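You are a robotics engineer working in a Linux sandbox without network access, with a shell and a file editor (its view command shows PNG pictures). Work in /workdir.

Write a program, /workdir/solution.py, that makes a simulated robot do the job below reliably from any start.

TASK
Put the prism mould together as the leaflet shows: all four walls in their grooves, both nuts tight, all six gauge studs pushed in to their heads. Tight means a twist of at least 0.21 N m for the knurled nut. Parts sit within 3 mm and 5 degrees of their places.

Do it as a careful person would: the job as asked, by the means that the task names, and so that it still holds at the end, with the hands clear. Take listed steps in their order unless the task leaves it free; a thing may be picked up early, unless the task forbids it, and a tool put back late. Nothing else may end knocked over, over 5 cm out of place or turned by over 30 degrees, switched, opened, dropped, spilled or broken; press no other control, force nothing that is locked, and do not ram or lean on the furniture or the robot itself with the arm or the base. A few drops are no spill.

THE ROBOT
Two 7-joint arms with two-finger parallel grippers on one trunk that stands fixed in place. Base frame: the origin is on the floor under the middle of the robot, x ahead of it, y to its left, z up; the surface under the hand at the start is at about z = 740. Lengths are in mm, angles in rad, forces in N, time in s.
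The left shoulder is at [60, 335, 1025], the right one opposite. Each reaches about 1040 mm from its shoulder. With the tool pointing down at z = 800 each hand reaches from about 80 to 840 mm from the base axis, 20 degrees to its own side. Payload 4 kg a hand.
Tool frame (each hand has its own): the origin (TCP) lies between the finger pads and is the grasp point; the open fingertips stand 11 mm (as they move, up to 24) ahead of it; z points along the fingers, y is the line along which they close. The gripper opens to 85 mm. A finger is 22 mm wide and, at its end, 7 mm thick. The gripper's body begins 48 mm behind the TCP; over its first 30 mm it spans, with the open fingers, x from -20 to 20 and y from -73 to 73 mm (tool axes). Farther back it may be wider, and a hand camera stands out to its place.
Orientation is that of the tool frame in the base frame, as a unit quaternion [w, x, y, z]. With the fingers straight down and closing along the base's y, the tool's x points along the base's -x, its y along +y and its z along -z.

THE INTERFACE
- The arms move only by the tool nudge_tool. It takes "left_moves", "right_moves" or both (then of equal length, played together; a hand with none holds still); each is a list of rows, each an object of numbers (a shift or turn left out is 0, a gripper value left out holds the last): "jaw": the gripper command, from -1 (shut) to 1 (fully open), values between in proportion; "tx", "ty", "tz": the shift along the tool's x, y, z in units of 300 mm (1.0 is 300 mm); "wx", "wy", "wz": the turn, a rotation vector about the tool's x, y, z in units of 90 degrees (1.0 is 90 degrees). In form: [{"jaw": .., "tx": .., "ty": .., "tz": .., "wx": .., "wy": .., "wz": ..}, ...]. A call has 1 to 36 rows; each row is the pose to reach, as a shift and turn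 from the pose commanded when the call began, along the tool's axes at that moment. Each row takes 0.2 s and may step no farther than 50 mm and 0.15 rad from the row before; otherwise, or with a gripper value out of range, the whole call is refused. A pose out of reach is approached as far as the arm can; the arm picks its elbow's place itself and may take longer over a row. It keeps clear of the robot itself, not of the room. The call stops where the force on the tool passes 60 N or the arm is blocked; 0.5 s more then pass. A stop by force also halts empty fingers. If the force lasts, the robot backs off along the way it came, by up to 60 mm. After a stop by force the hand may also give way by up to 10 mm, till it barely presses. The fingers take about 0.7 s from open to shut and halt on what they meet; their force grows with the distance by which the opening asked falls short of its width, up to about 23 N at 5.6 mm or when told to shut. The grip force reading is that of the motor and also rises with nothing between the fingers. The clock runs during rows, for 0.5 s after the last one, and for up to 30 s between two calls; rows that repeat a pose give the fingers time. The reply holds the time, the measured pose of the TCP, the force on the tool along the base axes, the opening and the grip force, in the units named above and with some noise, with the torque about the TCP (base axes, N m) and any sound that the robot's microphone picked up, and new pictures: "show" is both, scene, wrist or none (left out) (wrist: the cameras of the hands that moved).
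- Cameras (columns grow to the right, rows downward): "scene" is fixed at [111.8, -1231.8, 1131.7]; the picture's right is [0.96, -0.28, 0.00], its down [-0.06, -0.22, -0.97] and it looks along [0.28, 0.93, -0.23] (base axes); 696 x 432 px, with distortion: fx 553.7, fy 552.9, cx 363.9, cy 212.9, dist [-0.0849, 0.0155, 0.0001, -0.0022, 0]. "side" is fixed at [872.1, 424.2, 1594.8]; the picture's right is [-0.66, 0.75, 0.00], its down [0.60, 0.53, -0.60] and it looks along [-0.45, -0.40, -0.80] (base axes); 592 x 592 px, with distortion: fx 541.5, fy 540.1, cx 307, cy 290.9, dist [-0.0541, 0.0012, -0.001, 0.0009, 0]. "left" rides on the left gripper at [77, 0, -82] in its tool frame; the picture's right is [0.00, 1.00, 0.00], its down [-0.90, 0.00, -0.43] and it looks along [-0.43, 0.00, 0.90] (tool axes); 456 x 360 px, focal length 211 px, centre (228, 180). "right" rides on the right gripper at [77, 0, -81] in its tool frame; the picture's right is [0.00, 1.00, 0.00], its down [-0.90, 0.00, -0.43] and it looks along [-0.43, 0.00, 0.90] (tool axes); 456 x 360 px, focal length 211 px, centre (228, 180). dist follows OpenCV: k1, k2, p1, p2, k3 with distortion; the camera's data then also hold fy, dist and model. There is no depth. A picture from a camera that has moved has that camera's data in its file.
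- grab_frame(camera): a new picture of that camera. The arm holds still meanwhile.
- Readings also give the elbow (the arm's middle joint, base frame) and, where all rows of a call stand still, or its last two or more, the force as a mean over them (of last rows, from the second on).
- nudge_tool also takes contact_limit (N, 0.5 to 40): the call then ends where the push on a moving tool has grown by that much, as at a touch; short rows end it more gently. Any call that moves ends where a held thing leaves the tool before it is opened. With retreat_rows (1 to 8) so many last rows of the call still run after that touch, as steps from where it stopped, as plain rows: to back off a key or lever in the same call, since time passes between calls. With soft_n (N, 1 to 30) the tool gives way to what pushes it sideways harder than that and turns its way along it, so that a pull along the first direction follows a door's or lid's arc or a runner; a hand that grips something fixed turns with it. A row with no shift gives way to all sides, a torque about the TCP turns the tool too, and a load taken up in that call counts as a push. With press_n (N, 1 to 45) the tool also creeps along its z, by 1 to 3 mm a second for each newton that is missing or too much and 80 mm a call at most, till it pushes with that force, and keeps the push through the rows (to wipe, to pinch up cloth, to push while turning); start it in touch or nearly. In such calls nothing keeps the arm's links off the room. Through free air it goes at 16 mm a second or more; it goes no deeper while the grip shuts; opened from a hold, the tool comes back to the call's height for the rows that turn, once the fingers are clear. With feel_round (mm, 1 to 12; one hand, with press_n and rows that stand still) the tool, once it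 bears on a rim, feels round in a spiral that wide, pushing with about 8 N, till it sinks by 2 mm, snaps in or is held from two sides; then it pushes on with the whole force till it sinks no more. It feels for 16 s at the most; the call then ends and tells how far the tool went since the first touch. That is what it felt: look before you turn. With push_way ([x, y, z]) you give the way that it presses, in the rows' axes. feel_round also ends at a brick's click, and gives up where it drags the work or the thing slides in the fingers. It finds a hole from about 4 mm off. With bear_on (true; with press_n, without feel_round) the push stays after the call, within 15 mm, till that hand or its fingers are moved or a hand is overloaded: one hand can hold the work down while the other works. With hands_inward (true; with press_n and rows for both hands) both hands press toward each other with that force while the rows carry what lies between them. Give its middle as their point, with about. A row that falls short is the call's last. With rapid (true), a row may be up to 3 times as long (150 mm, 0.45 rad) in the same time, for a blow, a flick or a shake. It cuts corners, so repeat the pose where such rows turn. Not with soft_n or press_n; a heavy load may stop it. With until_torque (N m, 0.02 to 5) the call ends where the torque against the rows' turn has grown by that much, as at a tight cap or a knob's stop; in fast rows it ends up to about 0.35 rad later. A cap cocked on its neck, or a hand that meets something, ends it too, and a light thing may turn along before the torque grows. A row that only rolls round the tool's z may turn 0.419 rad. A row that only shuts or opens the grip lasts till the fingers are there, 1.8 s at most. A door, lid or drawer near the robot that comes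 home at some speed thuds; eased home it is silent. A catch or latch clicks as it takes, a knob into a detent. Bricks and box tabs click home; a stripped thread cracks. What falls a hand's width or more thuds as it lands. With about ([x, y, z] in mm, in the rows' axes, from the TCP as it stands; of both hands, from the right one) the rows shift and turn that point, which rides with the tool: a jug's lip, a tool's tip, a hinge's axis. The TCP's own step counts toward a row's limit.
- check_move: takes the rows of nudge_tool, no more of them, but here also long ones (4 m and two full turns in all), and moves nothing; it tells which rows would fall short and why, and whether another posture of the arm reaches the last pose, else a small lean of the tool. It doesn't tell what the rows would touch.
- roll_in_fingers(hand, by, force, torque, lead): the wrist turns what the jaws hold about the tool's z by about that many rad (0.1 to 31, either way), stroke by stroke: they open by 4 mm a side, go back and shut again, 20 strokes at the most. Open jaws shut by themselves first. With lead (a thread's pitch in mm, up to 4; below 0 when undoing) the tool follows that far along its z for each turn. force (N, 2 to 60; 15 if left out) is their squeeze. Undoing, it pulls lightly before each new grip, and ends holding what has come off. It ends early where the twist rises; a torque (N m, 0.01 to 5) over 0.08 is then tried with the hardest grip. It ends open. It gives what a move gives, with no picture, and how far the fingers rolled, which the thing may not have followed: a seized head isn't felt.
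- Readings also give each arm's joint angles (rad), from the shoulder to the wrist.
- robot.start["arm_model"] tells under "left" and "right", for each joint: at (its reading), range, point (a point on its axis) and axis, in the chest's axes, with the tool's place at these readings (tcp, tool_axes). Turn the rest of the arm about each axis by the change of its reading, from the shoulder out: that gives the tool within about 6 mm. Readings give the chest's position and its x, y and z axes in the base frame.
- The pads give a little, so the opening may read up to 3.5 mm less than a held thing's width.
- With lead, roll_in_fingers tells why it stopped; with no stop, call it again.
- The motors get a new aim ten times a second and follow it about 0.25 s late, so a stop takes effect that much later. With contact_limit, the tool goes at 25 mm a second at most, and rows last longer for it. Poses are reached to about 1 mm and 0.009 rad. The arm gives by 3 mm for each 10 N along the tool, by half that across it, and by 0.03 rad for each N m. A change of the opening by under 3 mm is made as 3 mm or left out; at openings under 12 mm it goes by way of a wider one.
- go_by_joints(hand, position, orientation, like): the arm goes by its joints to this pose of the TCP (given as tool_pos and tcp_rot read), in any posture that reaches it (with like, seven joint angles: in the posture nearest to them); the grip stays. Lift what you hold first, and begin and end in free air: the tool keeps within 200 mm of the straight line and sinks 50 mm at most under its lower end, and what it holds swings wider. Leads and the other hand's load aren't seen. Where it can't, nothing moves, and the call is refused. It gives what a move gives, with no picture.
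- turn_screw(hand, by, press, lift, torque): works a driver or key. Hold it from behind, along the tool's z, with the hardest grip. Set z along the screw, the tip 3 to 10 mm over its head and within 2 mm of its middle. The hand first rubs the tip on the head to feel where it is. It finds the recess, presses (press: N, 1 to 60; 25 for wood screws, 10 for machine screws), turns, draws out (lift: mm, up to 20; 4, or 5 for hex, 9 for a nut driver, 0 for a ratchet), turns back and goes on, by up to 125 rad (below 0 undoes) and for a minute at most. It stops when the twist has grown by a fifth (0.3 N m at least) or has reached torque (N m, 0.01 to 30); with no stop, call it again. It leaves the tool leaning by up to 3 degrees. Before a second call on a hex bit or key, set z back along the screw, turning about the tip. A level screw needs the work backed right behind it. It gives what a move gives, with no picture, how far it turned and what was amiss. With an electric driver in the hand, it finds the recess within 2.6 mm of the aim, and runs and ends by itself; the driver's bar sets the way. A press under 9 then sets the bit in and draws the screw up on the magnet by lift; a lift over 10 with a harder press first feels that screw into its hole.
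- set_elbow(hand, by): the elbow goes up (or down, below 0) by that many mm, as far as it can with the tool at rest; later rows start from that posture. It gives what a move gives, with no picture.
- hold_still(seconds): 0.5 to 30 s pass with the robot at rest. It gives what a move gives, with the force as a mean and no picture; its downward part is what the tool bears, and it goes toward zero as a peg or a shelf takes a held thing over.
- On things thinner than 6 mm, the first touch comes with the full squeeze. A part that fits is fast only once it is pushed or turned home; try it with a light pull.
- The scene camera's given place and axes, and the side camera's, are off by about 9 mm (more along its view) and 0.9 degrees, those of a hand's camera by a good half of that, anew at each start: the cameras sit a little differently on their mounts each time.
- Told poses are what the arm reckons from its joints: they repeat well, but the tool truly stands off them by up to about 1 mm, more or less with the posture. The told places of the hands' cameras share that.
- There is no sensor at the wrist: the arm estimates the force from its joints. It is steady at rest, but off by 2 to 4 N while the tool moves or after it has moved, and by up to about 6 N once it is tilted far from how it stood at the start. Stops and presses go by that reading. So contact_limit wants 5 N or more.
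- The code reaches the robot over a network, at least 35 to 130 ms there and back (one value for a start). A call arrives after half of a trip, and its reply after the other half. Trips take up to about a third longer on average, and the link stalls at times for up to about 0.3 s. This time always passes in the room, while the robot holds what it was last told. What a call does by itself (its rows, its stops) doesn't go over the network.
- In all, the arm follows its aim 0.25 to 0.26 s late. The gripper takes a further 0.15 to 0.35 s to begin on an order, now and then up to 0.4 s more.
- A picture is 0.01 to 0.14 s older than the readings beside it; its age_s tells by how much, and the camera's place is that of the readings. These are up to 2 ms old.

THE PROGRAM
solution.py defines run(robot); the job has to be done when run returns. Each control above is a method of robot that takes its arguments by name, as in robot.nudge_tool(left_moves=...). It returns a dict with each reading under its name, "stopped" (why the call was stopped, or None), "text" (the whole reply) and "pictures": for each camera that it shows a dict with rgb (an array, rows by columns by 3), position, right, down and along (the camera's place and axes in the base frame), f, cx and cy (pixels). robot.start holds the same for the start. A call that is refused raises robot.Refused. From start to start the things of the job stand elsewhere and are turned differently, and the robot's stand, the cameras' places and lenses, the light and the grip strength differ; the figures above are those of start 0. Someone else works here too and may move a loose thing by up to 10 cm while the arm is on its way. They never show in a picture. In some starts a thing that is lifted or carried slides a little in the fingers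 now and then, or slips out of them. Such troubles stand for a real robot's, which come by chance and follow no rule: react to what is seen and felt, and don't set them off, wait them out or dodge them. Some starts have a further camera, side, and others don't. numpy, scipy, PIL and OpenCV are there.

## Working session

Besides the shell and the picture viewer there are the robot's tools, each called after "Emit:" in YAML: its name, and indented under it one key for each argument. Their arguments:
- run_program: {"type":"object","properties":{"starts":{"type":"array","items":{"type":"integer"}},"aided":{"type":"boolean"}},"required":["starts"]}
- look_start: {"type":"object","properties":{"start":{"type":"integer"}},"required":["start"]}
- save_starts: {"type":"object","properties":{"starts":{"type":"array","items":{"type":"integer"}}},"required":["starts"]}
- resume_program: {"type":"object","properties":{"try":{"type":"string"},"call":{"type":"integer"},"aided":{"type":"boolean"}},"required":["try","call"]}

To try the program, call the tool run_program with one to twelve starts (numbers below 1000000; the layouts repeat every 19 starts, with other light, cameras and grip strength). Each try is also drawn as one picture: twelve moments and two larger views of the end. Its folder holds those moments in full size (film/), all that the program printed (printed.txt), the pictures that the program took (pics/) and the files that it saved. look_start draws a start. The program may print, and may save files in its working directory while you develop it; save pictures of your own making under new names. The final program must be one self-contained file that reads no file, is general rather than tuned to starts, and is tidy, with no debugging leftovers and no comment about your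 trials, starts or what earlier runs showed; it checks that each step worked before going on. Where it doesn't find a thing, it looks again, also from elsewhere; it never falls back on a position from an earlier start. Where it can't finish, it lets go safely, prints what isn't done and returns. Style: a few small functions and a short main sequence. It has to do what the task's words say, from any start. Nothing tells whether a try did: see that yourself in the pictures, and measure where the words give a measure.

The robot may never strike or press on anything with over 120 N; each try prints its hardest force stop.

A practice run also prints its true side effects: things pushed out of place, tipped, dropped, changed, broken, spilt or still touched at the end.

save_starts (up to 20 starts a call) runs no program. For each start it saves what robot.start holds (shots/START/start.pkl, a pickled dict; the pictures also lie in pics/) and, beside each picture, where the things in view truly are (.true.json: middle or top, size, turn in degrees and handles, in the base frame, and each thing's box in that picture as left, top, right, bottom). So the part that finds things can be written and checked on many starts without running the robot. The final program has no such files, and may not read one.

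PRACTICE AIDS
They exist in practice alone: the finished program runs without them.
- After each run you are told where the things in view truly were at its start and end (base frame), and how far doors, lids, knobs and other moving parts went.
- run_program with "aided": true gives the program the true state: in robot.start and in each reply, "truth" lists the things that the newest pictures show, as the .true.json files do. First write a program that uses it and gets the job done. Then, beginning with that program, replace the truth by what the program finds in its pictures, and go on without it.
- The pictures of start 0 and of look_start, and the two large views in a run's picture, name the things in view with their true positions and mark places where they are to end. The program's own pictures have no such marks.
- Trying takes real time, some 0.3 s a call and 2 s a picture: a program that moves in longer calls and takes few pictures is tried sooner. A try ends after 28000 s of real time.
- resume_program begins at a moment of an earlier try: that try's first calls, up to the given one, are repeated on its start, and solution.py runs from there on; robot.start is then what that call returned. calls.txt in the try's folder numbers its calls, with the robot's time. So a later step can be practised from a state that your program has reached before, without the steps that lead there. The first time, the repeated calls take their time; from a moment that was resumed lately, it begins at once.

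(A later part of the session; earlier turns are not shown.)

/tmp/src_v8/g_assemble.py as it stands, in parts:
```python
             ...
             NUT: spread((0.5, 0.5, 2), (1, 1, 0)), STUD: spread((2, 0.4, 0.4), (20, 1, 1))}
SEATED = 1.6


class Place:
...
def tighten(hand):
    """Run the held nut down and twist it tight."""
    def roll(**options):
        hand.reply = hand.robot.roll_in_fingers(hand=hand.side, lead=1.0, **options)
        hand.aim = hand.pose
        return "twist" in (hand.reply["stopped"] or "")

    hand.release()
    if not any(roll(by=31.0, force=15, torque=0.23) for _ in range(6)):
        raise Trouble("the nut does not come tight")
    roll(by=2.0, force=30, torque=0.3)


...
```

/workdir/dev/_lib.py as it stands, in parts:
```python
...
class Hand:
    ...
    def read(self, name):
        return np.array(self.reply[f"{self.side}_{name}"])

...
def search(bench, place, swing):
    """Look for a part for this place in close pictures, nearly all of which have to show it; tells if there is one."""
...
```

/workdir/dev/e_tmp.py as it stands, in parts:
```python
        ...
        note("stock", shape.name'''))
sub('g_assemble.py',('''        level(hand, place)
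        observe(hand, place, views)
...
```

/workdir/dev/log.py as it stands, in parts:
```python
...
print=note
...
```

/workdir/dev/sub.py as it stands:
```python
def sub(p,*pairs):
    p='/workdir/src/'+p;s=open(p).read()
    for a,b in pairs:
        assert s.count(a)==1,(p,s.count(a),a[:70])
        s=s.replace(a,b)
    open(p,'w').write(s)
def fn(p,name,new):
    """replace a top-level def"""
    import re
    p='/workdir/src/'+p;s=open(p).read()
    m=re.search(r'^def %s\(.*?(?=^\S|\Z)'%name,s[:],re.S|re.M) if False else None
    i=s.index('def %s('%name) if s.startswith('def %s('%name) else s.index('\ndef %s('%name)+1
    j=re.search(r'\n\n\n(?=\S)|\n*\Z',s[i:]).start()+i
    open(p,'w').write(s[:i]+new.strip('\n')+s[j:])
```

Emit:
run_program:
  starts: [237,238,239,240,241,242,243,244,245,246,247,248]

```text
start 237: the program ran to its end; ended at 1759 s after 708 calls; force stops 0; side effects: none; picture: runs/027_start237/film.png
truly, at the start (base frame, mm): mould base middle [491.0, -19.0, 774.0], turned -94.0 degrees; end plate middle [313.0, -126.0, 760.0], turned 13.0 degrees; end plate middle [439.0, 172.0, 760.0], turned 70.0 degrees; mould wall middle [674.0, 171.0, 760.0], turned 91.0 degrees; mould wall middle [396.0, 325.0, 766.0], turned -94.0 degrees; mould wall middle [600.0, 347.0, 760.0], turned 106.0 degrees; mould wall middle [496.0, 317.0, 766.0], turned -94.0 degrees; gauge stud middle [338.0, -268.0, 747.0], turned -93.0 degrees; gauge stud middle [421.0, -302.0, 747.0], turned -80.0 degrees; gauge stud middle [468.0, -278.0, 747.0], turned -70.0 degrees; gauge stud middle [382.0, -393.0, 747.0], turned -79.0 degrees; gauge stud middle [444.0, -390.0, 747.0], turned -96.0 degrees; gauge stud middle [520.0, -359.0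, 747.0], turned -104.0 degrees; knurled nut middle [569.0, -235.0, 747.0], turned -148.0 degrees; knurled nut middle [417.0, -172.0, 747.0], turned -57.0 degrees; wooden holder middle [421.0, 323.0, 748.0], turned -94.0 degrees
truly, at the end (base frame, mm): mould base middle [491.0, -19.0, 774.0], turned -94.0 degrees; end plate middle [498.0, 68.0, 774.0], turned 85.0 degrees; end plate middle [484.0, -107.0, 774.0], turned -95.0 degrees; mould wall middle [516.0, -21.0, 774.0], turned -95.0 degrees; mould wall middle [466.0, -17.0, 774.0], turned -95.0 degrees; mould wall middle [416.0, -14.0, 774.0], turned -94.0 degrees; mould wall middle [566.0, -25.0, 774.0], turned 85.0 degrees; gauge stud middle [449.0, 79.0, 774.0], turned 179.0 degrees; gauge stud middle [533.0, -117.0, 774.0], turned 14.0 degrees; gauge stud middle [548.0, 70.0, 774.0], turned -69.0 degrees; gauge stud middle [483.0, -113.0, 774.0], turned -172.0 degrees; gauge stud middle [499.0, 74.0, 774.0], turned 43.0 degrees; gauge stud middle [433.0, -109.0, 774.0], turned -171.0 degrees; knurled nut middle [406.0, 76.0, 801.0], turned -117.0 degrees; knurled nut middle [576.0, -114.0, 801.0], turned 169.0 degrees; wooden holder middle [421.0, 323.0, 748.0], turned -94.0 degrees

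start 238: the program ran to its end; ended at 1607 s after 628 calls; force stops 0; side effects: none; picture: runs/027_start238/film.png
truly, at the start (base frame, mm): mould base middle [419.0, -1.0, 774.0], turned -87.0 degrees; end plate middle [519.0, -220.0, 760.0], turned -92.0 degrees; end plate middle [456.0, 140.0, 760.0], turned 93.0 degrees; mould wall middle [342.0, 318.0, 766.0], turned -83.0 degrees; mould wall middle [391.0, 324.0, 766.0], turned -83.0 degrees; mould wall middle [441.0, 331.0, 766.0], turned -83.0 degrees; mould wall middle [638.0, 233.0, 760.0], turned -82.0 degrees; gauge stud middle [458.0, -155.0, 747.0], turned -110.0 degrees; gauge stud middle [372.0, -238.0, 747.0], turned -73.0 degrees; gauge stud middle [533.0, -166.0, 747.0], turned -111.0 degrees; gauge stud middle [486.0, -285.0, 747.0], turned -62.0 degrees; gauge stud middle [354.0, -329.0, 747.0], turned -127.0 degrees; gauge stud middle [597.0, -310.0, 747.0], turned -86.0 degrees; knurled nut middle [311.0, -478.0, 747.0], turned -109.0 degrees; knurled nut middle [317.0, -231.0, 747.0], turned -134.0 degrees; wooden holder middle [416.0, 328.0, 748.0], turned -83.0 degrees
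truly, at the end (base frame, mm): mould base middle [419.0, -2.0, 774.0], turned -87.0 degrees; end plate middle [423.0, -89.0, 774.0], turned -87.0 degrees; end plate middle [415.0, 86.0, 774.0], turned 93.0 degrees; mould wall middle [494.0, 2.0, 774.0], turned 92.0 degrees; mould wall middle [444.0, -1.0, 774.0], turned -87.0 degrees; mould wall middle [344.0, -5.0, 774.0], turned 93.0 degrees; mould wall middle [394.0, -3.0, 774.0], turned -88.0 degrees; gauge stud middle [473.0, -93.0, 774.0], turned 113.0 degrees; gauge stud middle [423.0, -95.0, 774.0], turned 139.0 degrees; gauge stud middle [365.0, 90.0, 774.0], turned -9.0 degrees; gauge stud middle [373.0, -98.0, 774.0], turned -108.0 degrees; gauge stud middle [465.0, 95.0, 774.0], turned 14.0 degrees; gauge stud middle [415.0, 92.0, 774.0], turned 169.0 degrees; knurled nut middle [515.0, -85.0, 801.0], turned 27.0 degrees; knurled nut middle [323.0, 82.0, 801.0], turned -5.0 degrees; wooden holder middle [415.0, 328.0, 748.0], turned -83.0 degrees

start 239: the program ran to its end; ended at 1500 s after 567 calls; force stops 0; side effects: none; picture: runs/027_start239/film.png
truly, at the start (base frame, mm): mould base middle [586.0, 86.0, 774.0], turned -90.0 degrees; end plate middle [616.0, -97.0, 760.0], turned -87.0 degrees; end plate middle [412.0, 88.0, 760.0], turned -5.0 degrees; mould wall middle [693.0, 275.0, 760.0], turned -164.0 degrees; mould wall middle [555.0, 436.0, 766.0], turned -85.0 degrees; mould wall middle [443.0, 442.0, 760.0], turned -86.0 degrees; mould wall middle [655.0, 445.0, 766.0], turned -85.0 degrees; gauge stud middle [485.0, -70.0, 747.0], turned -101.0 degrees; gauge stud middle [431.0, -75.0, 747.0], turned -71.0 degrees; gauge stud middle [532.0,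 -153.0, 747.0], turned -95.0 degrees; gauge stud middle [461.0, -147.0, 747.0], turned -119.0 degrees; gauge stud middle [648.0, -210.0, 747.0], turned -95.0 degrees; gauge stud middle [656.0, -283.0, 747.0], turned -55.0 degrees; knurled nut middle [748.0, 148.0, 747.0], turned 65.0 degrees; knurled nut middle [733.0, -198.0, 747.0], turned 74.0 degrees; wooden holder middle [580.0, 438.0, 748.0], turned -85.0 degrees
truly, at the end (base frame, mm): mould base middle [586.0, 86.0, 774.0], turned -90.0 degrees; end plate middle [586.0, -2.0, 774.0], turned -90.0 degrees; end plate middle [585.0, 174.0, 774.0], turned 90.0 degrees; mould wall middle [511.0, 85.0, 774.0], turned 90.0 degrees; mould wall middle [560.0, 85.0, 774.0], turned -90.0 degrees; mould wall middle [660.0, 87.0, 774.0], turned 90.0 degrees; mould wall middle [611.0, 87.0, 774.0], turned -90.0 degrees; gauge stud middle [536.0, 180.0, 774.0], turned -19.0 degrees; gauge stud middle [536.0, -8.0, 774.0], turned 133.0 degrees; gauge stud middle [585.0, 180.0, 774.0], turned -12.0 degrees; gauge stud middle [636.0, 180.0, 774.0], turned 12.0 degrees; gauge stud middle [636.0, -8.0, 774.0], turned -28.0 degrees; gauge stud middle [585.0, -8.0, 774.0], turned -174.0 degrees; knurled nut middle [678.0, -2.0, 801.0], turned 31.0 degrees; knurled nut middle [493.0, 173.0, 801.0], turned 143.0 degrees; wooden holder middle [579.0, 438.0, 748.0], turned -85.0 degrees

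start 240: the program ran to its end; ended at 1471 s after 568 calls; force stops 0; side effects: none; picture: runs/027_start240/film.png
truly, at the start (base frame, mm): mould base middle [612.0, 142.0, 774.0], turned -91.0 degrees; end plate middle [712.0, -62.0, 760.0], turned -42.0 degrees; end plate middle [451.0, 130.0, 760.0], turned -1.0 degrees; mould wall middle [562.0, 303.0, 760.0], turned 164.0 degrees; mould wall middle [719.0, 355.0, 760.0], turned -102.0 degrees; mould wall middle [552.0, 453.0, 766.0], turned -99.0 degrees; mould wall middle [601.0, 444.0, 766.0], turned -99.0 degrees; gauge stud middle [399.0, -30.0, 747.0], turned -100.0 degrees; gauge stud middle [511.0, -125.0, 747.0], turned -88.0 degrees; gauge stud middle [601.0, -133.0, 747.0], turned -109.0 degrees; gauge stud middle [414.0, -240.0, 747.0], turned -60.0 degrees; gauge stud middle [431.0, -176.0, 747.0], turned -87.0 degrees; gauge stud middle [692.0, -229.0, 747.0], turned -101.0 degrees; knurled nut middle [462.0, -15.0, 747.0], turned 57.0 degrees; knurled nut middle [415.0, -93.0, 747.0], turned 86.0 degrees; wooden holder middle [527.0, 457.0, 748.0], turned -99.0 degrees
truly, at the end (base frame, mm): mould base middle [612.0, 142.0, 774.0], turned -91.0 degrees; end plate middle [611.0, 54.0, 774.0], turned -91.0 degrees; end plate middle [613.0, 230.0, 774.0], turned 89.0 degrees; mould wall middle [637.0, 142.0, 774.0], turned 89.0 degrees; mould wall middle [587.0, 142.0, 774.0], turned 89.0 degrees; mould wall middle [537.0, 142.0, 774.0], turned -91.0 degrees; mould wall middle [687.0, 142.0, 774.0], turned -91.0 degrees; gauge stud middle [614.0, 236.0, 774.0], turned -165.0 degrees; gauge stud middle [664.0, 235.0, 774.0], turned -164.0 degrees; gauge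 stud middle [560.0, 48.0, 774.0], turned 78.0 degrees; gauge stud middle [563.0, 236.0, 774.0], turned 155.0 degrees; gauge stud middle [660.0, 47.0, 774.0], turned -83.0 degrees; gauge stud middle [611.0, 48.0, 774.0], turned -30.0 degrees; knurled nut middle [521.0, 230.0, 801.0], turned 174.0 degrees; knurled nut middle [703.0, 53.0, 801.0], turned 63.0 degrees; wooden holder middle [526.0, 457.0, 748.0], turned -99.0 degrees

start 241: the program ran to its end; ended at 1474 s after 595 calls; force stops 0; side effects: none; picture: runs/027_start241/film.png
truly, at the start (base frame, mm): mould base middle [569.0, -7.0, 774.0], turned 17.0 degrees; end plate middle [514.0, -204.0, 760.0], turned -103.0 degrees; end plate middle [518.0, 182.0, 760.0], turned 86.0 degrees; mould wall middle [360.0, 316.0, 760.0], turned 108.0 degrees; mould wall middle [722.0, 307.0, 760.0], turned 84.0 degrees; mould wall middle [543.0, 300.0, 766.0], turned -90.0 degrees; mould wall middle [593.0, 300.0, 766.0], turned -90.0 degrees; gauge stud middle [359.0, -284.0, 747.0], turned -89.0 degrees; gauge stud middle [358.0, -212.0, 747.0], turned -62.0 degrees; gauge stud middle [446.0, -277.0, 747.0], turned -95.0 degrees; gauge stud middle [403.0, -302.0, 747.0], turned -96.0 degrees; gauge stud middle [514.0, -293.0, 747.0], turned -66.0 degrees; gauge stud middle [669.0, -392.0, 747.0], turned -58.0 degrees; knurled nut middle [656.0, -217.0, 747.0], turned 41.0 degrees; knurled nut middle [559.0, -476.0, 747.0], turned 19.0 degrees; wooden holder middle [518.0, 300.0, 748.0], turned -90.0 degrees
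truly, at the end (base frame, mm): mould base middle [569.0, -7.0, 774.0], turned 17.0 degrees; end plate middle [484.0, -32.0, 774.0], turned -164.0 degrees; end plate middle [653.0, 18.0, 774.0], turned 16.0 degrees; mould wall middle [561.0, 17.0, 774.0], turned -163.0 degrees; mould wall middle [548.0, 65.0, 774.0], turned -164.0 degrees; mould wall middle [591.0, -79.0, 774.0], turned -164.0 degrees; mould wall middle [576.0, -31.0, 774.0], turned -164.0 degrees; gauge stud middle [659.0, 19.0, 774.0], turned 131.0 degrees; gauge stud middle [673.0, -28.0, 774.0], turned -87.0 degrees; gauge stud middle [493.0, -81.0, 774.0], turned 20.0 degrees; gauge stud middle [645.0, 67.0, 774.0], turned 28.0 degrees; gauge stud middle [479.0, -33.0, 774.0], turned -142.0 degrees; gauge stud middle [465.0, 15.0, 774.0], turned 178.0 degrees; knurled nut middle [627.0, 106.0, 801.0], turned 44.0 degrees; knurled nut middle [511.0, -120.0, 801.0], turned -143.0 degrees; wooden holder middle [518.0, 300.0, 748.0], turned -90.0 degrees

start 242: the program ran to its end; ended at 1674 s after 658 calls; force stops 0; side effects: none; picture: runs/027_start242/film.png
truly, at the start (base frame, mm): mould base middle [525.0, 36.0, 774.0], turned -90.0 degrees; end plate middle [741.0, -12.0, 760.0], turned 172.0 degrees; end plate middle [548.0, 212.0, 760.0], turned 90.0 degrees; mould wall middle [602.0, 332.0, 766.0], turned -73.0 degrees; mould wall middle [650.0, 347.0, 766.0], turned -73.0 degrees; mould wall middle [477.0, 369.0, 760.0], turned -64.0 degrees; mould wall middle [686.0, 81.0, 760.0], turned 93.0 degrees; gauge stud middle [397.0, -126.0, 747.0], turned -113.0 degrees; gauge stud middle [537.0, -225.0, 747.0], turned -92.0 degrees; gauge stud middle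 [624.0, -197.0, 747.0], turned -115.0 degrees; gauge stud middle [434.0, -351.0, 747.0], turned -91.0 degrees; gauge stud middle [490.0, -340.0, 747.0], turned -111.0 degrees; gauge stud middle [662.0, -281.0, 747.0], turned -68.0 degrees; knurled nut middle [687.0, -214.0, 747.0], turned -172.0 degrees; knurled nut middle [566.0, -163.0, 747.0], turned -96.0 degrees; wooden holder middle [674.0, 355.0, 748.0], turned -73.0 degrees
truly, at the end (base frame, mm): mould base middle [525.0, 36.0, 774.0], turned -90.0 degrees; end plate middle [526.0, 124.0, 774.0], turned 90.0 degrees; end plate middle [525.0, -52.0, 774.0], turned -90.0 degrees; mould wall middle [550.0, 37.0, 774.0], turned -90.0 degrees; mould wall middle [601.0, 37.0, 774.0], turned 90.0 degrees; mould wall middle [451.0, 35.0, 774.0], turned 90.0 degrees; mould wall middle [501.0, 35.0, 774.0], turned -90.0 degrees; gauge stud middle [575.0, 130.0, 774.0], turned -143.0 degrees; gauge stud middle [525.0, -58.0, 774.0], turned 12.0 degrees; gauge stud middle [526.0, 130.0, 774.0], turned -178.0 degrees; gauge stud middle [575.0, -58.0, 774.0], turned -41.0 degrees; gauge stud middle [475.0, -58.0, 774.0], turned -169.0 degrees; gauge stud middle [475.0, 130.0, 774.0], turned 167.0 degrees; knurled nut middle [618.0, -52.0, 801.0], turned 76.0 degrees; knurled nut middle [433.0, 124.0, 801.0], turned -36.0 degrees

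start 243: the program ran to its end; ended at 1847 s after 735 calls; force stops 0; side effects: none; picture: runs/027_start243/film.png
truly, at the start (base frame, mm): mould base middle [549.0, -84.0, 774.0], turned -90.0 degrees; end plate middle [523.0, -246.0, 760.0], turned 100.0 degrees; end plate middle [496.0, 85.0, 760.0], turned 104.0 degrees; mould wall middle [678.0, 228.0, 760.0], turned 56.0 degrees; mould wall middle [436.0, 280.0, 766.0], turned -77.0 degrees; mould wall middle [485.0, 291.0, 766.0], turned -77.0 degrees; mould wall middle [534.0, 302.0, 766.0], turned -77.0 degrees; gauge stud middle [351.0, -275.0, 747.0], turned -119.0 degrees; gauge stud middle [580.0, -315.0, 747.0], turned -78.0 degrees; gauge stud middle [521.0, -342.0, 747.0], turned -112.0 degrees; gauge stud middle [428.0, -464.0, 747.0], turned -75.0 degrees; gauge stud middle [599.0, -422.0, 747.0], turned -52.0 degrees; gauge stud middle [412.0, -330.0, 747.0], turned -114.0 degrees; knurled nut middle [720.0, -326.0, 747.0], turned 62.0 degrees; knurled nut middle [366.0, -395.0, 747.0], turned -50.0 degrees; wooden holder middle [461.0, 286.0, 748.0], turned -77.0 degrees
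truly, at the end (base frame, mm): mould base middle [549.0, -84.0, 774.0], turned -90.0 degrees; end plate middle [549.0, -172.0, 774.0], turned -90.0 degrees; end plate middle [549.0, 4.0, 774.0], turned 90.0 degrees; mould wall middle [624.0, -84.0, 774.0], turned -90.0 degrees; mould wall middle [524.0, -84.0, 774.0], turned 90.0 degrees; mould wall middle [474.0, -84.0, 774.0], turned -90.0 degrees; mould wall middle [574.0, -83.0, 774.0], turned -90.0 degrees; gauge stud middle [550.0, 10.0, 774.0], turned -15.0 degrees; gauge stud middle [600.0, 10.0, 774.0], turned -169.0 degrees; gauge stud middle [548.0, -178.0, 774.0], turned 13.0 degrees; gauge stud middle [498.0, -177.0, 774.0], turned -146.0 degrees; gauge stud middle [499.0, 10.0, 774.0], turned 163.0 degrees; gauge stud middle [598.0, -178.0, 774.0], turned -95.0 degrees; knurled nut middle [457.0, 4.0, 801.0], turned 136.0 degrees; knurled nut middle [641.0, -172.0, 801.0], turned -148.0 degrees; wooden holder middle [460.0, 286.0, 748.0], turned -77.0 degrees

start 244: the program ran to its end; ended at 1487 s after 578 calls; force stops 0; side effects: none; picture: runs/027_start244/film.png
truly, at the start (base frame, mm): mould base middle [611.0, 23.0, 774.0], turned 95.0 degrees; end plate middle [352.0, -15.0, 760.0], turned 177.0 degrees; end plate middle [358.0, 265.0, 760.0], turned -19.0 degrees; mould wall middle [443.0, 350.0, 766.0], turned -90.0 degrees; mould wall middle [493.0, 350.0, 766.0], turned -90.0 degrees; mould wall middle [707.0, 360.0, 760.0], turned 96.0 degrees; mould wall middle [586.0, 209.0, 760.0], turned -166.0 degrees; gauge stud middle [417.0, -207.0, 747.0], turned -109.0 degrees; gauge stud middle [481.0, -155.0, 747.0], turned -105.0 degrees; gauge stud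 middle [640.0, -133.0, 747.0], turned -87.0 degrees; gauge stud middle [510.0, -252.0, 747.0], turned -106.0 degrees; gauge stud middle [373.0, -326.0, 747.0], turned -123.0 degrees; gauge stud middle [434.0, -313.0, 747.0], turned -123.0 degrees; knurled nut middle [444.0, -404.0, 747.0], turned 153.0 degrees; knurled nut middle [454.0, -77.0, 747.0], turned -69.0 degrees; wooden holder middle [518.0, 350.0, 748.0], turned -90.0 degrees
truly, at the end (base frame, mm): mould base middle [611.0, 23.0, 774.0], turned 95.0 degrees; end plate middle [619.0, -65.0, 774.0], turned -85.0 degrees; end plate middle [605.0, 110.0, 774.0], turned 95.0 degrees; mould wall middle [637.0, 25.0, 774.0], turned 95.0 degrees; mould wall middle [687.0, 30.0, 774.0], turned -85.0 degrees; mould wall middle [537.0, 16.0, 774.0], turned -85.0 degrees; mould wall middle [587.0, 20.0, 774.0], turned -85.0 degrees; gauge stud middle [619.0, -71.0, 774.0], turned 167.0 degrees; gauge stud middle [654.0, 121.0, 774.0], turned -18.0 degrees; gauge stud middle [555.0, 112.0, 774.0], turned -152.0 degrees; gauge stud middle [569.0, -75.0, 774.0], turned -164.0 degrees; gauge stud middle [604.0, 116.0, 774.0], turned 171.0 degrees; gauge stud middle [669.0, -67.0, 774.0], turned -149.0 degrees; knurled nut middle [711.0, -57.0, 801.0], turned 73.0 degrees; knurled nut middle [512.0, 103.0, 801.0], turned -15.0 degrees; wooden holder middle [517.0, 350.0, 748.0], turned -90.0 degrees

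start 245: the program ran to its end; ended at 1670 s after 685 calls; force stops 0; side effects: none; picture: runs/027_start245/film.png
truly, at the start (base frame, mm): mould base middle [487.0, 127.0, 774.0], turned 103.0 degrees; end plate middle [675.0, -143.0, 760.0], turned -105.0 degrees; end plate middle [564.0, 324.0, 760.0], turned 75.0 degrees; mould wall middle [368.0, 381.0, 760.0], turned -97.0 degrees; mould wall middle [687.0, 528.0, 760.0], turned 122.0 degrees; mould wall middle [534.0, 460.0, 766.0], turned -84.0 degrees; mould wall middle [584.0, 465.0, 766.0], turned -84.0 degrees; gauge stud middle [375.0, -133.0, 747.0], turned -121.0 degrees; gauge stud middle [504.0, -135.0, 747.0], turned -96.0 degrees; gauge stud middle [624.0, -66.0, 747.0], turned -96.0 degrees; gauge stud middle [444.0, -100.0, 747.0], turned -117.0 degrees; gauge stud middle [467.0, -234.0, 747.0], turned -117.0 degrees; gauge stud middle [522.0, -240.0, 747.0], turned -83.0 degrees; knurled nut middle [367.0, -245.0, 747.0], turned -35.0 degrees; knurled nut middle [648.0, -239.0, 747.0], turned -62.0 degrees; wooden holder middle [509.0, 457.0, 748.0], turned -84.0 degrees
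truly, at the end (base frame, mm): mould base middle [487.0, 127.0, 774.0], turned 103.0 degrees; end plate middle [506.0, 41.0, 774.0], turned -77.0 degrees; end plate middle [467.0, 213.0, 774.0], turned 103.0 degrees; mould wall middle [413.0, 109.0, 774.0], turned -77.0 degrees; mould wall middle [560.0, 144.0, 774.0], turned 103.0 degrees; mould wall middle [511.0, 132.0, 774.0], turned -77.0 degrees; mould wall middle [462.0, 121.0, 774.0], turned -77.0 degrees; gauge stud middle [507.0, 35.0, 774.0], turned 150.0 degrees; gauge stud middle [515.0, 230.0, 774.0], turned -155.0 degrees; gauge stud middle [556.0, 46.0, 774.0], turned 66.0 degrees; gauge stud middle [466.0, 218.0, 774.0], turned 177.0 degrees; gauge stud middle [458.0, 24.0, 774.0], turned -153.0 degrees; gauge stud middle [417.0, 208.0, 774.0], turned 157.0 degrees; knurled nut middle [596.0, 62.0, 801.0], turned -139.0 degrees; knurled nut middle [377.0, 192.0, 801.0], turned 16.0 degrees; wooden holder middle [509.0, 457.0, 748.0], turned -84.0 degrees

start 246: the program ran to its end; ended at 1481 s after 572 calls; force stops 0; side effects: none; picture: runs/027_start246/film.png
truly, at the start (base frame, mm): mould base middle [498.0, -27.0, 774.0], turned -23.0 degrees; end plate middle [363.0, -344.0, 760.0], turned 163.0 degrees; end plate middle [546.0, 176.0, 760.0], turned 90.0 degrees; mould wall middle [358.0, 347.0, 760.0], turned 73.0 degrees; mould wall middle [493.0, 300.0, 766.0], turned -90.0 degrees; mould wall middle [543.0, 300.0, 766.0], turned -90.0 degrees; mould wall middle [693.0, 296.0, 760.0], turned -119.0 degrees; gauge stud middle [479.0, -210.0, 747.0], turned -61.0 degrees; gauge stud middle [507.0, -275.0, 747.0], turned -99.0 degrees; gauge stud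 middle [615.0, -311.0, 747.0], turned -116.0 degrees; gauge stud middle [443.0, -329.0, 747.0], turned -79.0 degrees; gauge stud middle [594.0, -376.0, 747.0], turned -114.0 degrees; gauge stud middle [463.0, -401.0, 747.0], turned -62.0 degrees; knurled nut middle [682.0, -40.0, 747.0], turned -179.0 degrees; knurled nut middle [598.0, -232.0, 747.0], turned 46.0 degrees; wooden holder middle [518.0, 300.0, 748.0], turned -90.0 degrees
truly, at the end (base frame, mm): mould base middle [498.0, -27.0, 774.0], turned -23.0 degrees; end plate middle [579.0, -62.0, 774.0], turned -23.0 degrees; end plate middle [417.0, 8.0, 774.0], turned 157.0 degrees; mould wall middle [509.0, -3.0, 774.0], turned -23.0 degrees; mould wall middle [527.0, 43.0, 774.0], turned 157.0 degrees; mould wall middle [488.0, -50.0, 774.0], turned -23.0 degrees; mould wall middle [469.0, -96.0, 774.0], turned -23.0 degrees; gauge stud middle [604.0, -18.0, 774.0], turned -127.0 degrees; gauge stud middle [412.0, 11.0, 774.0], turned 8.0 degrees; gauge stud middle [432.0, 57.0, 774.0], turned -93.0 degrees; gauge stud middle [585.0, -64.0, 774.0], turned -98.0 degrees; gauge stud middle [565.0, -110.0, 774.0], turned -48.0 degrees; gauge stud middle [392.0, -35.0, 774.0], turned -171.0 degrees; knurled nut middle [381.0, -77.0, 801.0], turned -62.0 degrees; knurled nut middle [615.0, 23.0, 801.0], turned 29.0 degrees; wooden holder middle [518.0, 300.0, 748.0], turned -90.0 degrees

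start 247: the program ran to its end; ended at 1480 s after 567 calls; force stops 0; side effects: none; picture: runs/027_start247/film.png
truly, at the start (base frame, mm): mould base middle [492.0, -17.0, 774.0], turned -88.0 degrees; end plate middle [552.0, -210.0, 760.0], turned 87.0 degrees; end plate middle [470.0, 179.0, 760.0], turned -90.0 degrees; mould wall middle [465.0, 327.0, 766.0], turned -92.0 degrees; mould wall middle [673.0, 160.0, 760.0], turned -119.0 degrees; mould wall middle [360.0, 302.0, 760.0], turned 78.0 degrees; mould wall middle [393.0, 131.0, 760.0], turned 178.0 degrees; gauge stud middle [365.0, -246.0, 747.0], turned -53.0 degrees; gauge stud middle [449.0, -301.0, 747.0], turned -105.0 degrees; gauge stud middle [529.0, -279.0, 747.0], turned -72.0 degrees; gauge stud middle [380.0, -312.0, 747.0], turned -55.0 degrees; gauge stud middle [483.0, -385.0, 747.0], turned -87.0 degrees; gauge stud middle [648.0, -294.0, 747.0], turned -68.0 degrees; knurled nut middle [612.0, -398.0, 747.0], turned -148.0 degrees; knurled nut middle [396.0, -456.0, 747.0], turned -120.0 degrees; wooden holder middle [540.0, 325.0, 748.0], turned -92.0 degrees
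truly, at the end (base frame, mm): mould base middle [492.0, -17.0, 774.0], turned -88.0 degrees; end plate middle [490.0, 71.0, 774.0], turned 92.0 degrees; end plate middle [494.0, -105.0, 774.0], turned -89.0 degrees; mould wall middle [467.0, -18.0, 774.0], turned -88.0 degrees; mould wall middle [417.0, -18.0, 774.0], turned -88.0 degrees; mould wall middle [517.0, -16.0, 774.0], turned -89.0 degrees; mould wall middle [567.0, -14.0, 774.0], turned 92.0 degrees; gauge stud middle [544.0, -110.0, 774.0], turned 115.0 degrees; gauge stud middle [494.0, -111.0, 774.0], turned 13.0 degrees; gauge stud middle [540.0, 79.0, 774.0], turned -42.0 degrees; gauge stud middle [444.0, -112.0, 774.0], turned -11.0 degrees; gauge stud middle [440.0, 76.0, 774.0], turned 42.0 degrees; gauge stud middle [490.0, 77.0, 774.0], turned 21.0 degrees; knurled nut middle [398.0, 69.0, 801.0], turned -65.0 degrees; knurled nut middle [587.0, -102.0, 801.0], turned 160.0 degrees; wooden holder middle [539.0, 325.0, 748.0], turned -91.0 degrees

start 248: the program ran to its end; ended at 1595 s after 644 calls; force stops 0; side effects: none; picture: runs/027_start248/film.png
truly, at the start (base frame, mm): mould base middle [565.0, 91.0, 774.0], turned -77.0 degrees; end plate middle [360.0, -88.0, 760.0], turned -11.0 degrees; end plate middle [613.0, 325.0, 760.0], turned 86.0 degrees; mould wall middle [546.0, 470.0, 766.0], turned -77.0 degrees; mould wall middle [408.0, 288.0, 760.0], turned 91.0 degrees; mould wall middle [391.0, 524.0, 760.0], turned 95.0 degrees; mould wall middle [731.0, 186.0, 760.0], turned 90.0 degrees; gauge stud middle [447.0, -131.0, 747.0], turned -80.0 degrees; gauge stud middle [499.0, -120.0, 747.0], turned -100.0 degrees; gauge stud middle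 [655.0, -131.0, 747.0], turned -93.0 degrees; gauge stud middle [391.0, -247.0, 747.0], turned -60.0 degrees; gauge stud middle [493.0, -188.0, 747.0], turned -90.0 degrees; gauge stud middle [597.0, -112.0, 747.0], turned -115.0 degrees; knurled nut middle [622.0, -253.0, 747.0], turned 24.0 degrees; knurled nut middle [619.0, -193.0, 747.0], turned -128.0 degrees; wooden holder middle [619.0, 487.0, 748.0], turned -77.0 degrees
truly, at the end (base frame, mm): mould base middle [565.0, 91.0, 774.0], turned -77.0 degrees; end plate middle [584.0, 6.0, 774.0], turned -77.0 degrees; end plate middle [545.0, 177.0, 774.0], turned 103.0 degrees; mould wall middle [638.0, 108.0, 774.0], turned -77.0 degrees; mould wall middle [540.0, 85.0, 774.0], turned 103.0 degrees; mould wall middle [589.0, 97.0, 774.0], turned -77.0 degrees; mould wall middle [491.0, 74.0, 774.0], turned -77.0 degrees; gauge stud middle [495.0, 172.0, 774.0], turned -143.0 degrees; gauge stud middle [593.0, 194.0, 774.0], turned -143.0 degrees; gauge stud middle [634.0, 11.0, 774.0], turned 41.0 degrees; gauge stud middle [544.0, 183.0, 774.0], turned 109.0 degrees; gauge stud middle [585.0, 0.0, 774.0], turned -6.0 degrees; gauge stud middle [536.0, -11.0, 774.0], turned -126.0 degrees; knurled nut middle [455.0, 156.0, 801.0], turned 103.0 degrees; knurled nut middle [674.0, 26.0, 801.0], turned 132.0 degrees; wooden holder middle [618.0, 487.0, 748.0], turned -77.0 degrees
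```

```bash
cd /workdir; grep -H "Looking again\|Traceback\|Not in place\|hand over" runs/027_*/dbg.txt | cut -c10-150; for r in runs/02[67]_*; do echo -n "$(basename $r | cut -c10-):$(grep -c "torque': 0.3}.*twist at the wrist rose" $r/dbg.txt) "; done; echo; grep -h "torque': 0.3}" runs/02[67]_*/dbg.txt | grep -v "twist at the wrist rose" | cut -c1-300; grep -h "seated" runs/02[67]_*/dbg.txt | awk '{print $4}' | sort -n | awk '{a[NR]=$1} END {print NR, a[1],a[2],a[5],a[10],a[20],a[int(NR/2)]}'; grep -h "close look" runs/02[67]_*/dbg.txt | awk '{print $5}' | sort -n | awk '{a[NR]=$1} END {print NR, a[1],a[2],a[5],a[10],a[20],a[int(NR/2)]}'; grep -h "calibrate" runs/02[67]_*/dbg.txt | awk '{print $5}' | sort -n | head -5 | tr '\n' ' '
```

```text
start237/dbg.txt: 175  542.0 Looking again: the fingers missed the nut
start237/dbg.txt: 231  661.4 Looking again: the nut slipped out
start238/dbg.txt: 182  585.4 Looking again: the nut slipped out
start242/dbg.txt:  66  155.6 Looking again: the end plate slipped out
start243/dbg.txt:  80  182.3 Looking again: the end plate slipped out
start243/dbg.txt: 223  654.2 Looking again: the fingers missed the nut
start243/dbg.txt: 407 1229.5 Looking again: the wall slipped out
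start245/dbg.txt: 108  225.5 Looking again: the end plate slipped out
start245/dbg.txt: 166  341.8 hand over 0.00 [450.     0.   854.42] [-1. -0.  0.]
start248/dbg.txt: 104  220.5 Looking again: the end plate slipped out
213:2 226:2 227:2 228:2 229:2 230:2 231:2 232:2 233:2 234:2 235:2 236:0 237:1 238:1 239:1 240:2 241:2 242:2 243:2 244:2 245:2 246:1 247:1 248:1 
 161  527.3   > roll_in_fingers {'hand': 'right', 'lead': 1.0, 'by': 2.0, 'force': 30, 'torque': 0.3} [ 731.8 -127.9  822.1] F [ 0.6 -0.6  0.8] M [-0.13  0.11  0.27] 41.20 fingers rolled: 2.007 / strokes: 3
 367 1153.2   > roll_in_fingers {'hand': 'right', 'lead': 1.0, 'by': 2.0, 'force': 30, 'torque': 0.3} [547.1  47.5 822.8] F [ 0.4 -1.7 -0.2] M [ 0.28  0.07 -0.12] 41.20 fingers rolled: 2.007 / strokes: 2
 158  517.7   > roll_in_fingers {'hand': 'right', 'lead': 1.0, 'by': 2.0, 'force': 30, 'torque': 0.3} [ 575.9 -113.3  822.9] F [-2.4  0.3 -0.1] M [-0.09 -0.12  0.05] 41.20 fingers rolled: 2.007 / strokes: 3
 255  925.1   > roll_in_fingers {'hand': 'right', 'lead': 1.0, 'by': 2.0, 'force': 30, 'torque': 0.3} [514.7 -85.  822.7] F [-1.9 -2.1  0.7] M [ 0.35 -0.2   0.14] 42.00 fingers rolled: 2.007 / strokes: 3
 157  544.5   > roll_in_fingers {'hand': 'right', 'lead': 1.0, 'by': 2.0, 'force': 30, 'torque': 0.3} [491.  172.5 821.4] F [-1.3  0.   1.7] M [-0.03 -0.17  0.05] 40.90 fingers rolled: 2.007 / strokes: 4
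 197  793.7   > roll_in_fingers {'hand': 'right', 'lead': 1.0, 'by': 2.0, 'force': 30, 'torque': 0.3} [382.2 -77.1 824.8] F [-0.4 -1.3 -0.4] M [ 0.09 -0.18  0.22] 42.00 fingers rolled: 2.007 / strokes: 3
 194  788.7   > roll_in_fingers {'hand': 'right', 'lead': 1.0, 'by': 2.0, 'force': 30, 'torque': 0.3} [397.2  68.9 825.4] F [0.6 0.2 1.4] M [-0.08 -0.08 -0.14] 42.20 fingers rolled: 2.007 / strokes: 4
 233  662.8   > roll_in_fingers {'hand': 'right', 'lead': 1.0, 'by': 2.0, 'force': 30, 'torque': 0.3} [454.6 157.4 821.1] F [ 1.1  0.3 -0.7] M [0.03 0.16 0.08] 40.80 fingers rolled: 2.007 / strokes: 2
341 0.34 0.40 0.53 0.65 0.68 0.87
364 0.60 0.62 0.65 0.67 0.69 0.80
0.92 0.92 0.92 0.93 0.93 
```

```bash
cd /workdir; python3 - <<'E'
import re,glob
for r in sorted(glob.glob('runs/02[567]_*')):
    L=open(r+'/dbg.txt').read().split('\n');seq=[];out=[]
    g=[float(m[1]) for l in L for m in [re.search(r'gripped 2[78]\.\d+ ([\d.]+)',l)] if m]
    for l in L:
        m=re.search(r"roll_in.*'torque': ([\d.]+)\}.*rolled: ([\d.]+) / strokes: (\d+)(.*)",l)
        if m:
            seq.append((float(m[1]),float(m[2]),int(m[3]),'twist' in m[4]))
            if m[1]=='0.3':
                out.append('%5.1f(%d)%s'%(sum(s[1] for s in seq[:-1]),len(seq)-1,' ok ' if seq[-1][3] else ' NO%d'%seq[-1][2]));seq=[]
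    print(r[5:],g[-1:],*out)
E
```

```text
025_start201 [22.5]  37.7(3) ok   38.0(3) ok 
025_start202 [44.6]  37.9(3) ok   37.4(3) ok 
025_start210 [39.2]  37.6(3) ok   38.0(3) ok 
025_start212 [40.4]  38.0(3) ok   37.9(3) ok 
025_start213 [43.2]  37.5(3) ok   37.7(3) ok 
025_start214 [36.7]  37.7(3) ok   38.0(3) ok 
025_start215 [35.3]  37.7(3) ok   37.7(3) ok 
025_start216 [37.7]  37.8(3) ok   38.1(3) ok 
025_start217 [20.1]  38.0(3) NO3  37.6(3) NO3
025_start218 [44.1]  37.6(3) ok   37.9(3) ok 
026_start213 [42.5]  37.9(3) ok   37.7(3) ok 
026_start226 [39.7]  37.6(3) ok   37.8(3) ok 
026_start227 [35.8]  37.6(3) ok   37.7(3) ok 
026_start228 [29.0]  37.8(3) ok   38.1(3) ok 
026_start229 [39.8]  38.0(3) ok   37.6(3) ok 
026_start230 [36.5]  37.6(3) ok   37.9(3) ok 
026_start231 [31.7]  38.0(3) ok   37.9(3) ok 
026_start232 [38.8]  38.0(3) ok   37.7(3) ok 
026_start233 [41.1]  37.7(3) ok   38.0(3) ok 
026_start234 [37.7]  37.7(3) ok   37.7(3) ok 
026_start235 [30.2]  37.8(3) ok   37.6(3) ok 
026_start236 [21.3]  37.8(3) NO3  38.0(3) NO2
027_start237 [22.6]  37.7(3) NO3  38.0(3) ok 
027_start238 [21.0]  37.6(3) ok   37.9(3) NO3
027_start239 [21.3]  37.7(3) NO4  37.6(3) ok 
027_start240 [34.8]  38.1(3) ok   37.4(3) ok 
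027_start241 [29.7]  37.9(3) ok   38.0(3) ok 
027_start242 [28.7]  37.8(3) ok   37.6(3) ok 
027_start243 [36.0]  37.9(3) ok   38.1(3) ok 
027_start244 [37.8]  38.0(3) ok   38.0(3) ok 
027_start245 [37.0]  37.9(3) ok   37.8(3) ok 
027_start246 [27.0]  37.6(3) ok   37.9(3) NO3
027_start247 [26.3]  38.1(3) ok   37.8(3) NO4
027_start248 [24.6]  37.6(3) NO2  37.6(3) ok 
```

```bash
cd /workdir/dev; cat > e2.py <<'E'
from sub import *
sub('g_assemble.py',
('''    """Run the held nut down and twist it tight."""''','''    """Run the held nut down till the wrist feels it tight, then twist on as hard as the fingers can."""'''),
('''roll(by=31.0, force=15, torque=0.23) for _ in range(6)''','''roll(by=31.0, force=15, torque=TIGHT + spare) for spare in [0.02] * 4 + [0.005] * 2'''),
('''SEATED = 1.6
''','''SEATED, TIGHT = 1.6, 0.21
'''))
E
python3 e2.py; cd ..; ./build.sh; python3 dev/lint.py; wc -l solution.py; awk 'length>120' solution.py | wc -l; grep -n "note(\|fmt(\|traceback\|open(\|pickle\|truth\|/workdir" solution.py; grep -n "#" solution.py | cut -c1-110; grep -n -i "trial\|earlier\| run\b\|debug" solution.py | cut -c1-150; python3 - <<'E'
import re
s=open('/workdir/solution.py').read()
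print(len(re.findall(r'\n{4,}',s)), [ (m.start(),s[m.start()-40:m.end()+40]) for m in re.finditer(r'[^\n]\n(?:\n)?(?=# -----|def |class |@lru)',s) if not s[:m.start()+1].split('\n')[-1].startswith(('# ---','@'))])
E
```

```text
unused local distance in <lambda>
unused globals ['__doc__', 'run']
stored never read set()
1798 solution.py
0
26:# ---------------------------------------------------------------- frames
102:# ---------------------------------------------------------------- shapes
282:# ---------------------------------------------------------------- seeing
536:# ---------------------------------------------------------------- finding
681:# ---------------------------------------------------------------- arms
854:# ---------------------------------------------------------------- knowing the table
1095:# ---------------------------------------------------------------- choosing grips
1209:# ---------------------------------------------------------------- holding
1302:# ---------------------------------------------------------------- assembling
1581:# ---------------------------------------------------------------- putting right what has fallen
1775:# ---------------------------------------------------------------- the job
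1006:    hand, trials = views[0].hand, []
1011:        trials.append((-share, pose))
1013:    if not trials:
1015:    return Thing(BASE, cheapest(trials)[1])
1052:    before, trials = bench.base.pose, []
1056:        trials.append((-see_mould(bench, views) - 0.03 * (pose is before), bench.base.pose))
1057:    doubt, pose = cheapest(trials)
1792:def run(robot):
0 [(33325, 's, askew_play(shape), 16, (5, 3, 2, 1.3))\n# --------------------------------------')]
```

```bash
cd /workdir; sed -i '1s/^/\n\n/' src/d_hand.py; sed -i 's/\btrials\b/options/g' src/e_bench.py; sed -i 's/\(find_edges\|visible_edges\)/\1/' src/c_vision.py; ./build.sh; python3 dev/lint.py; python3 - <<'E'
import re
s=open('/workdir/solution.py').read()
print(len(re.findall(r'\n{4,}',s)), [ (m.start(),s[m.start()-40:m.end()+40]) for m in re.finditer(r'[^\n]\n(?:\n)?(?=# -----|def |class |@lru)',s) if not s[:m.start()+1].split('\n')[-1].startswith(('# ---','@'))])
E
sed -n '1005,1018p;1052,1064p' solution.py; cp solution.py keep/final_v3.py; rm -rf keep/src_v3; cp -r src keep/src_v3; md5sum solution.py
```

```text
unused local distance in <lambda>
unused globals ['__doc__', 'run']
stored never read set()
0 []

def find_base(views):
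    """The base, seen by a camera that is not yet calibrated."""
    hand, options = views[0].hand, []
    guesses = [thing for view in views for thing in find(BASE, RESTS[BASE], [view], 1, least=0.3)]
    for guess, quarter in itertools.product(sorted(guesses, key=lambda thing: -thing.score)[:4], (0, 90)):
        pose = guess.pose @ turn("z", quarter)
        share = fit([Thing(BASE, pose)], views, BASE_PLAY, reaches=(10, 7, 5, 3, 2, 1.3), mount_sigma=MOUNT_PLAY)
        options.append((-share, pose))
        hand.mount = CAMERA_MOUNT
    if not options:
        raise Trouble("the base is not in sight")
    return Thing(BASE, cheapest(options)[1])

def find_mould(bench, views):
    """Find the mould where it was or wherever it has been moved to."""
    before, options = bench.base.pose, []
    for pose in [before] + [base.pose for base in find(BASE, RESTS[BASE], views, 2, least=0.3)]:
        bench.move_mould(nearest([pose @ turn("z", yaw) for yaw in range(0, 360, 90)], before))
        see_mould(bench, views, 1 if pose is before else 4)
        options.append((-see_mould(bench, views) - 0.03 * (pose is before), bench.base.pose))
    doubt, pose = cheapest(options)
    bench.move_mould(pose if doubt < -0.55 else before)
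    if doubt >= -0.55:
        raise Trouble("the mould is not in sight")


2c6ff4a3c39ff6679b0fa16827a82618  solution.py
```

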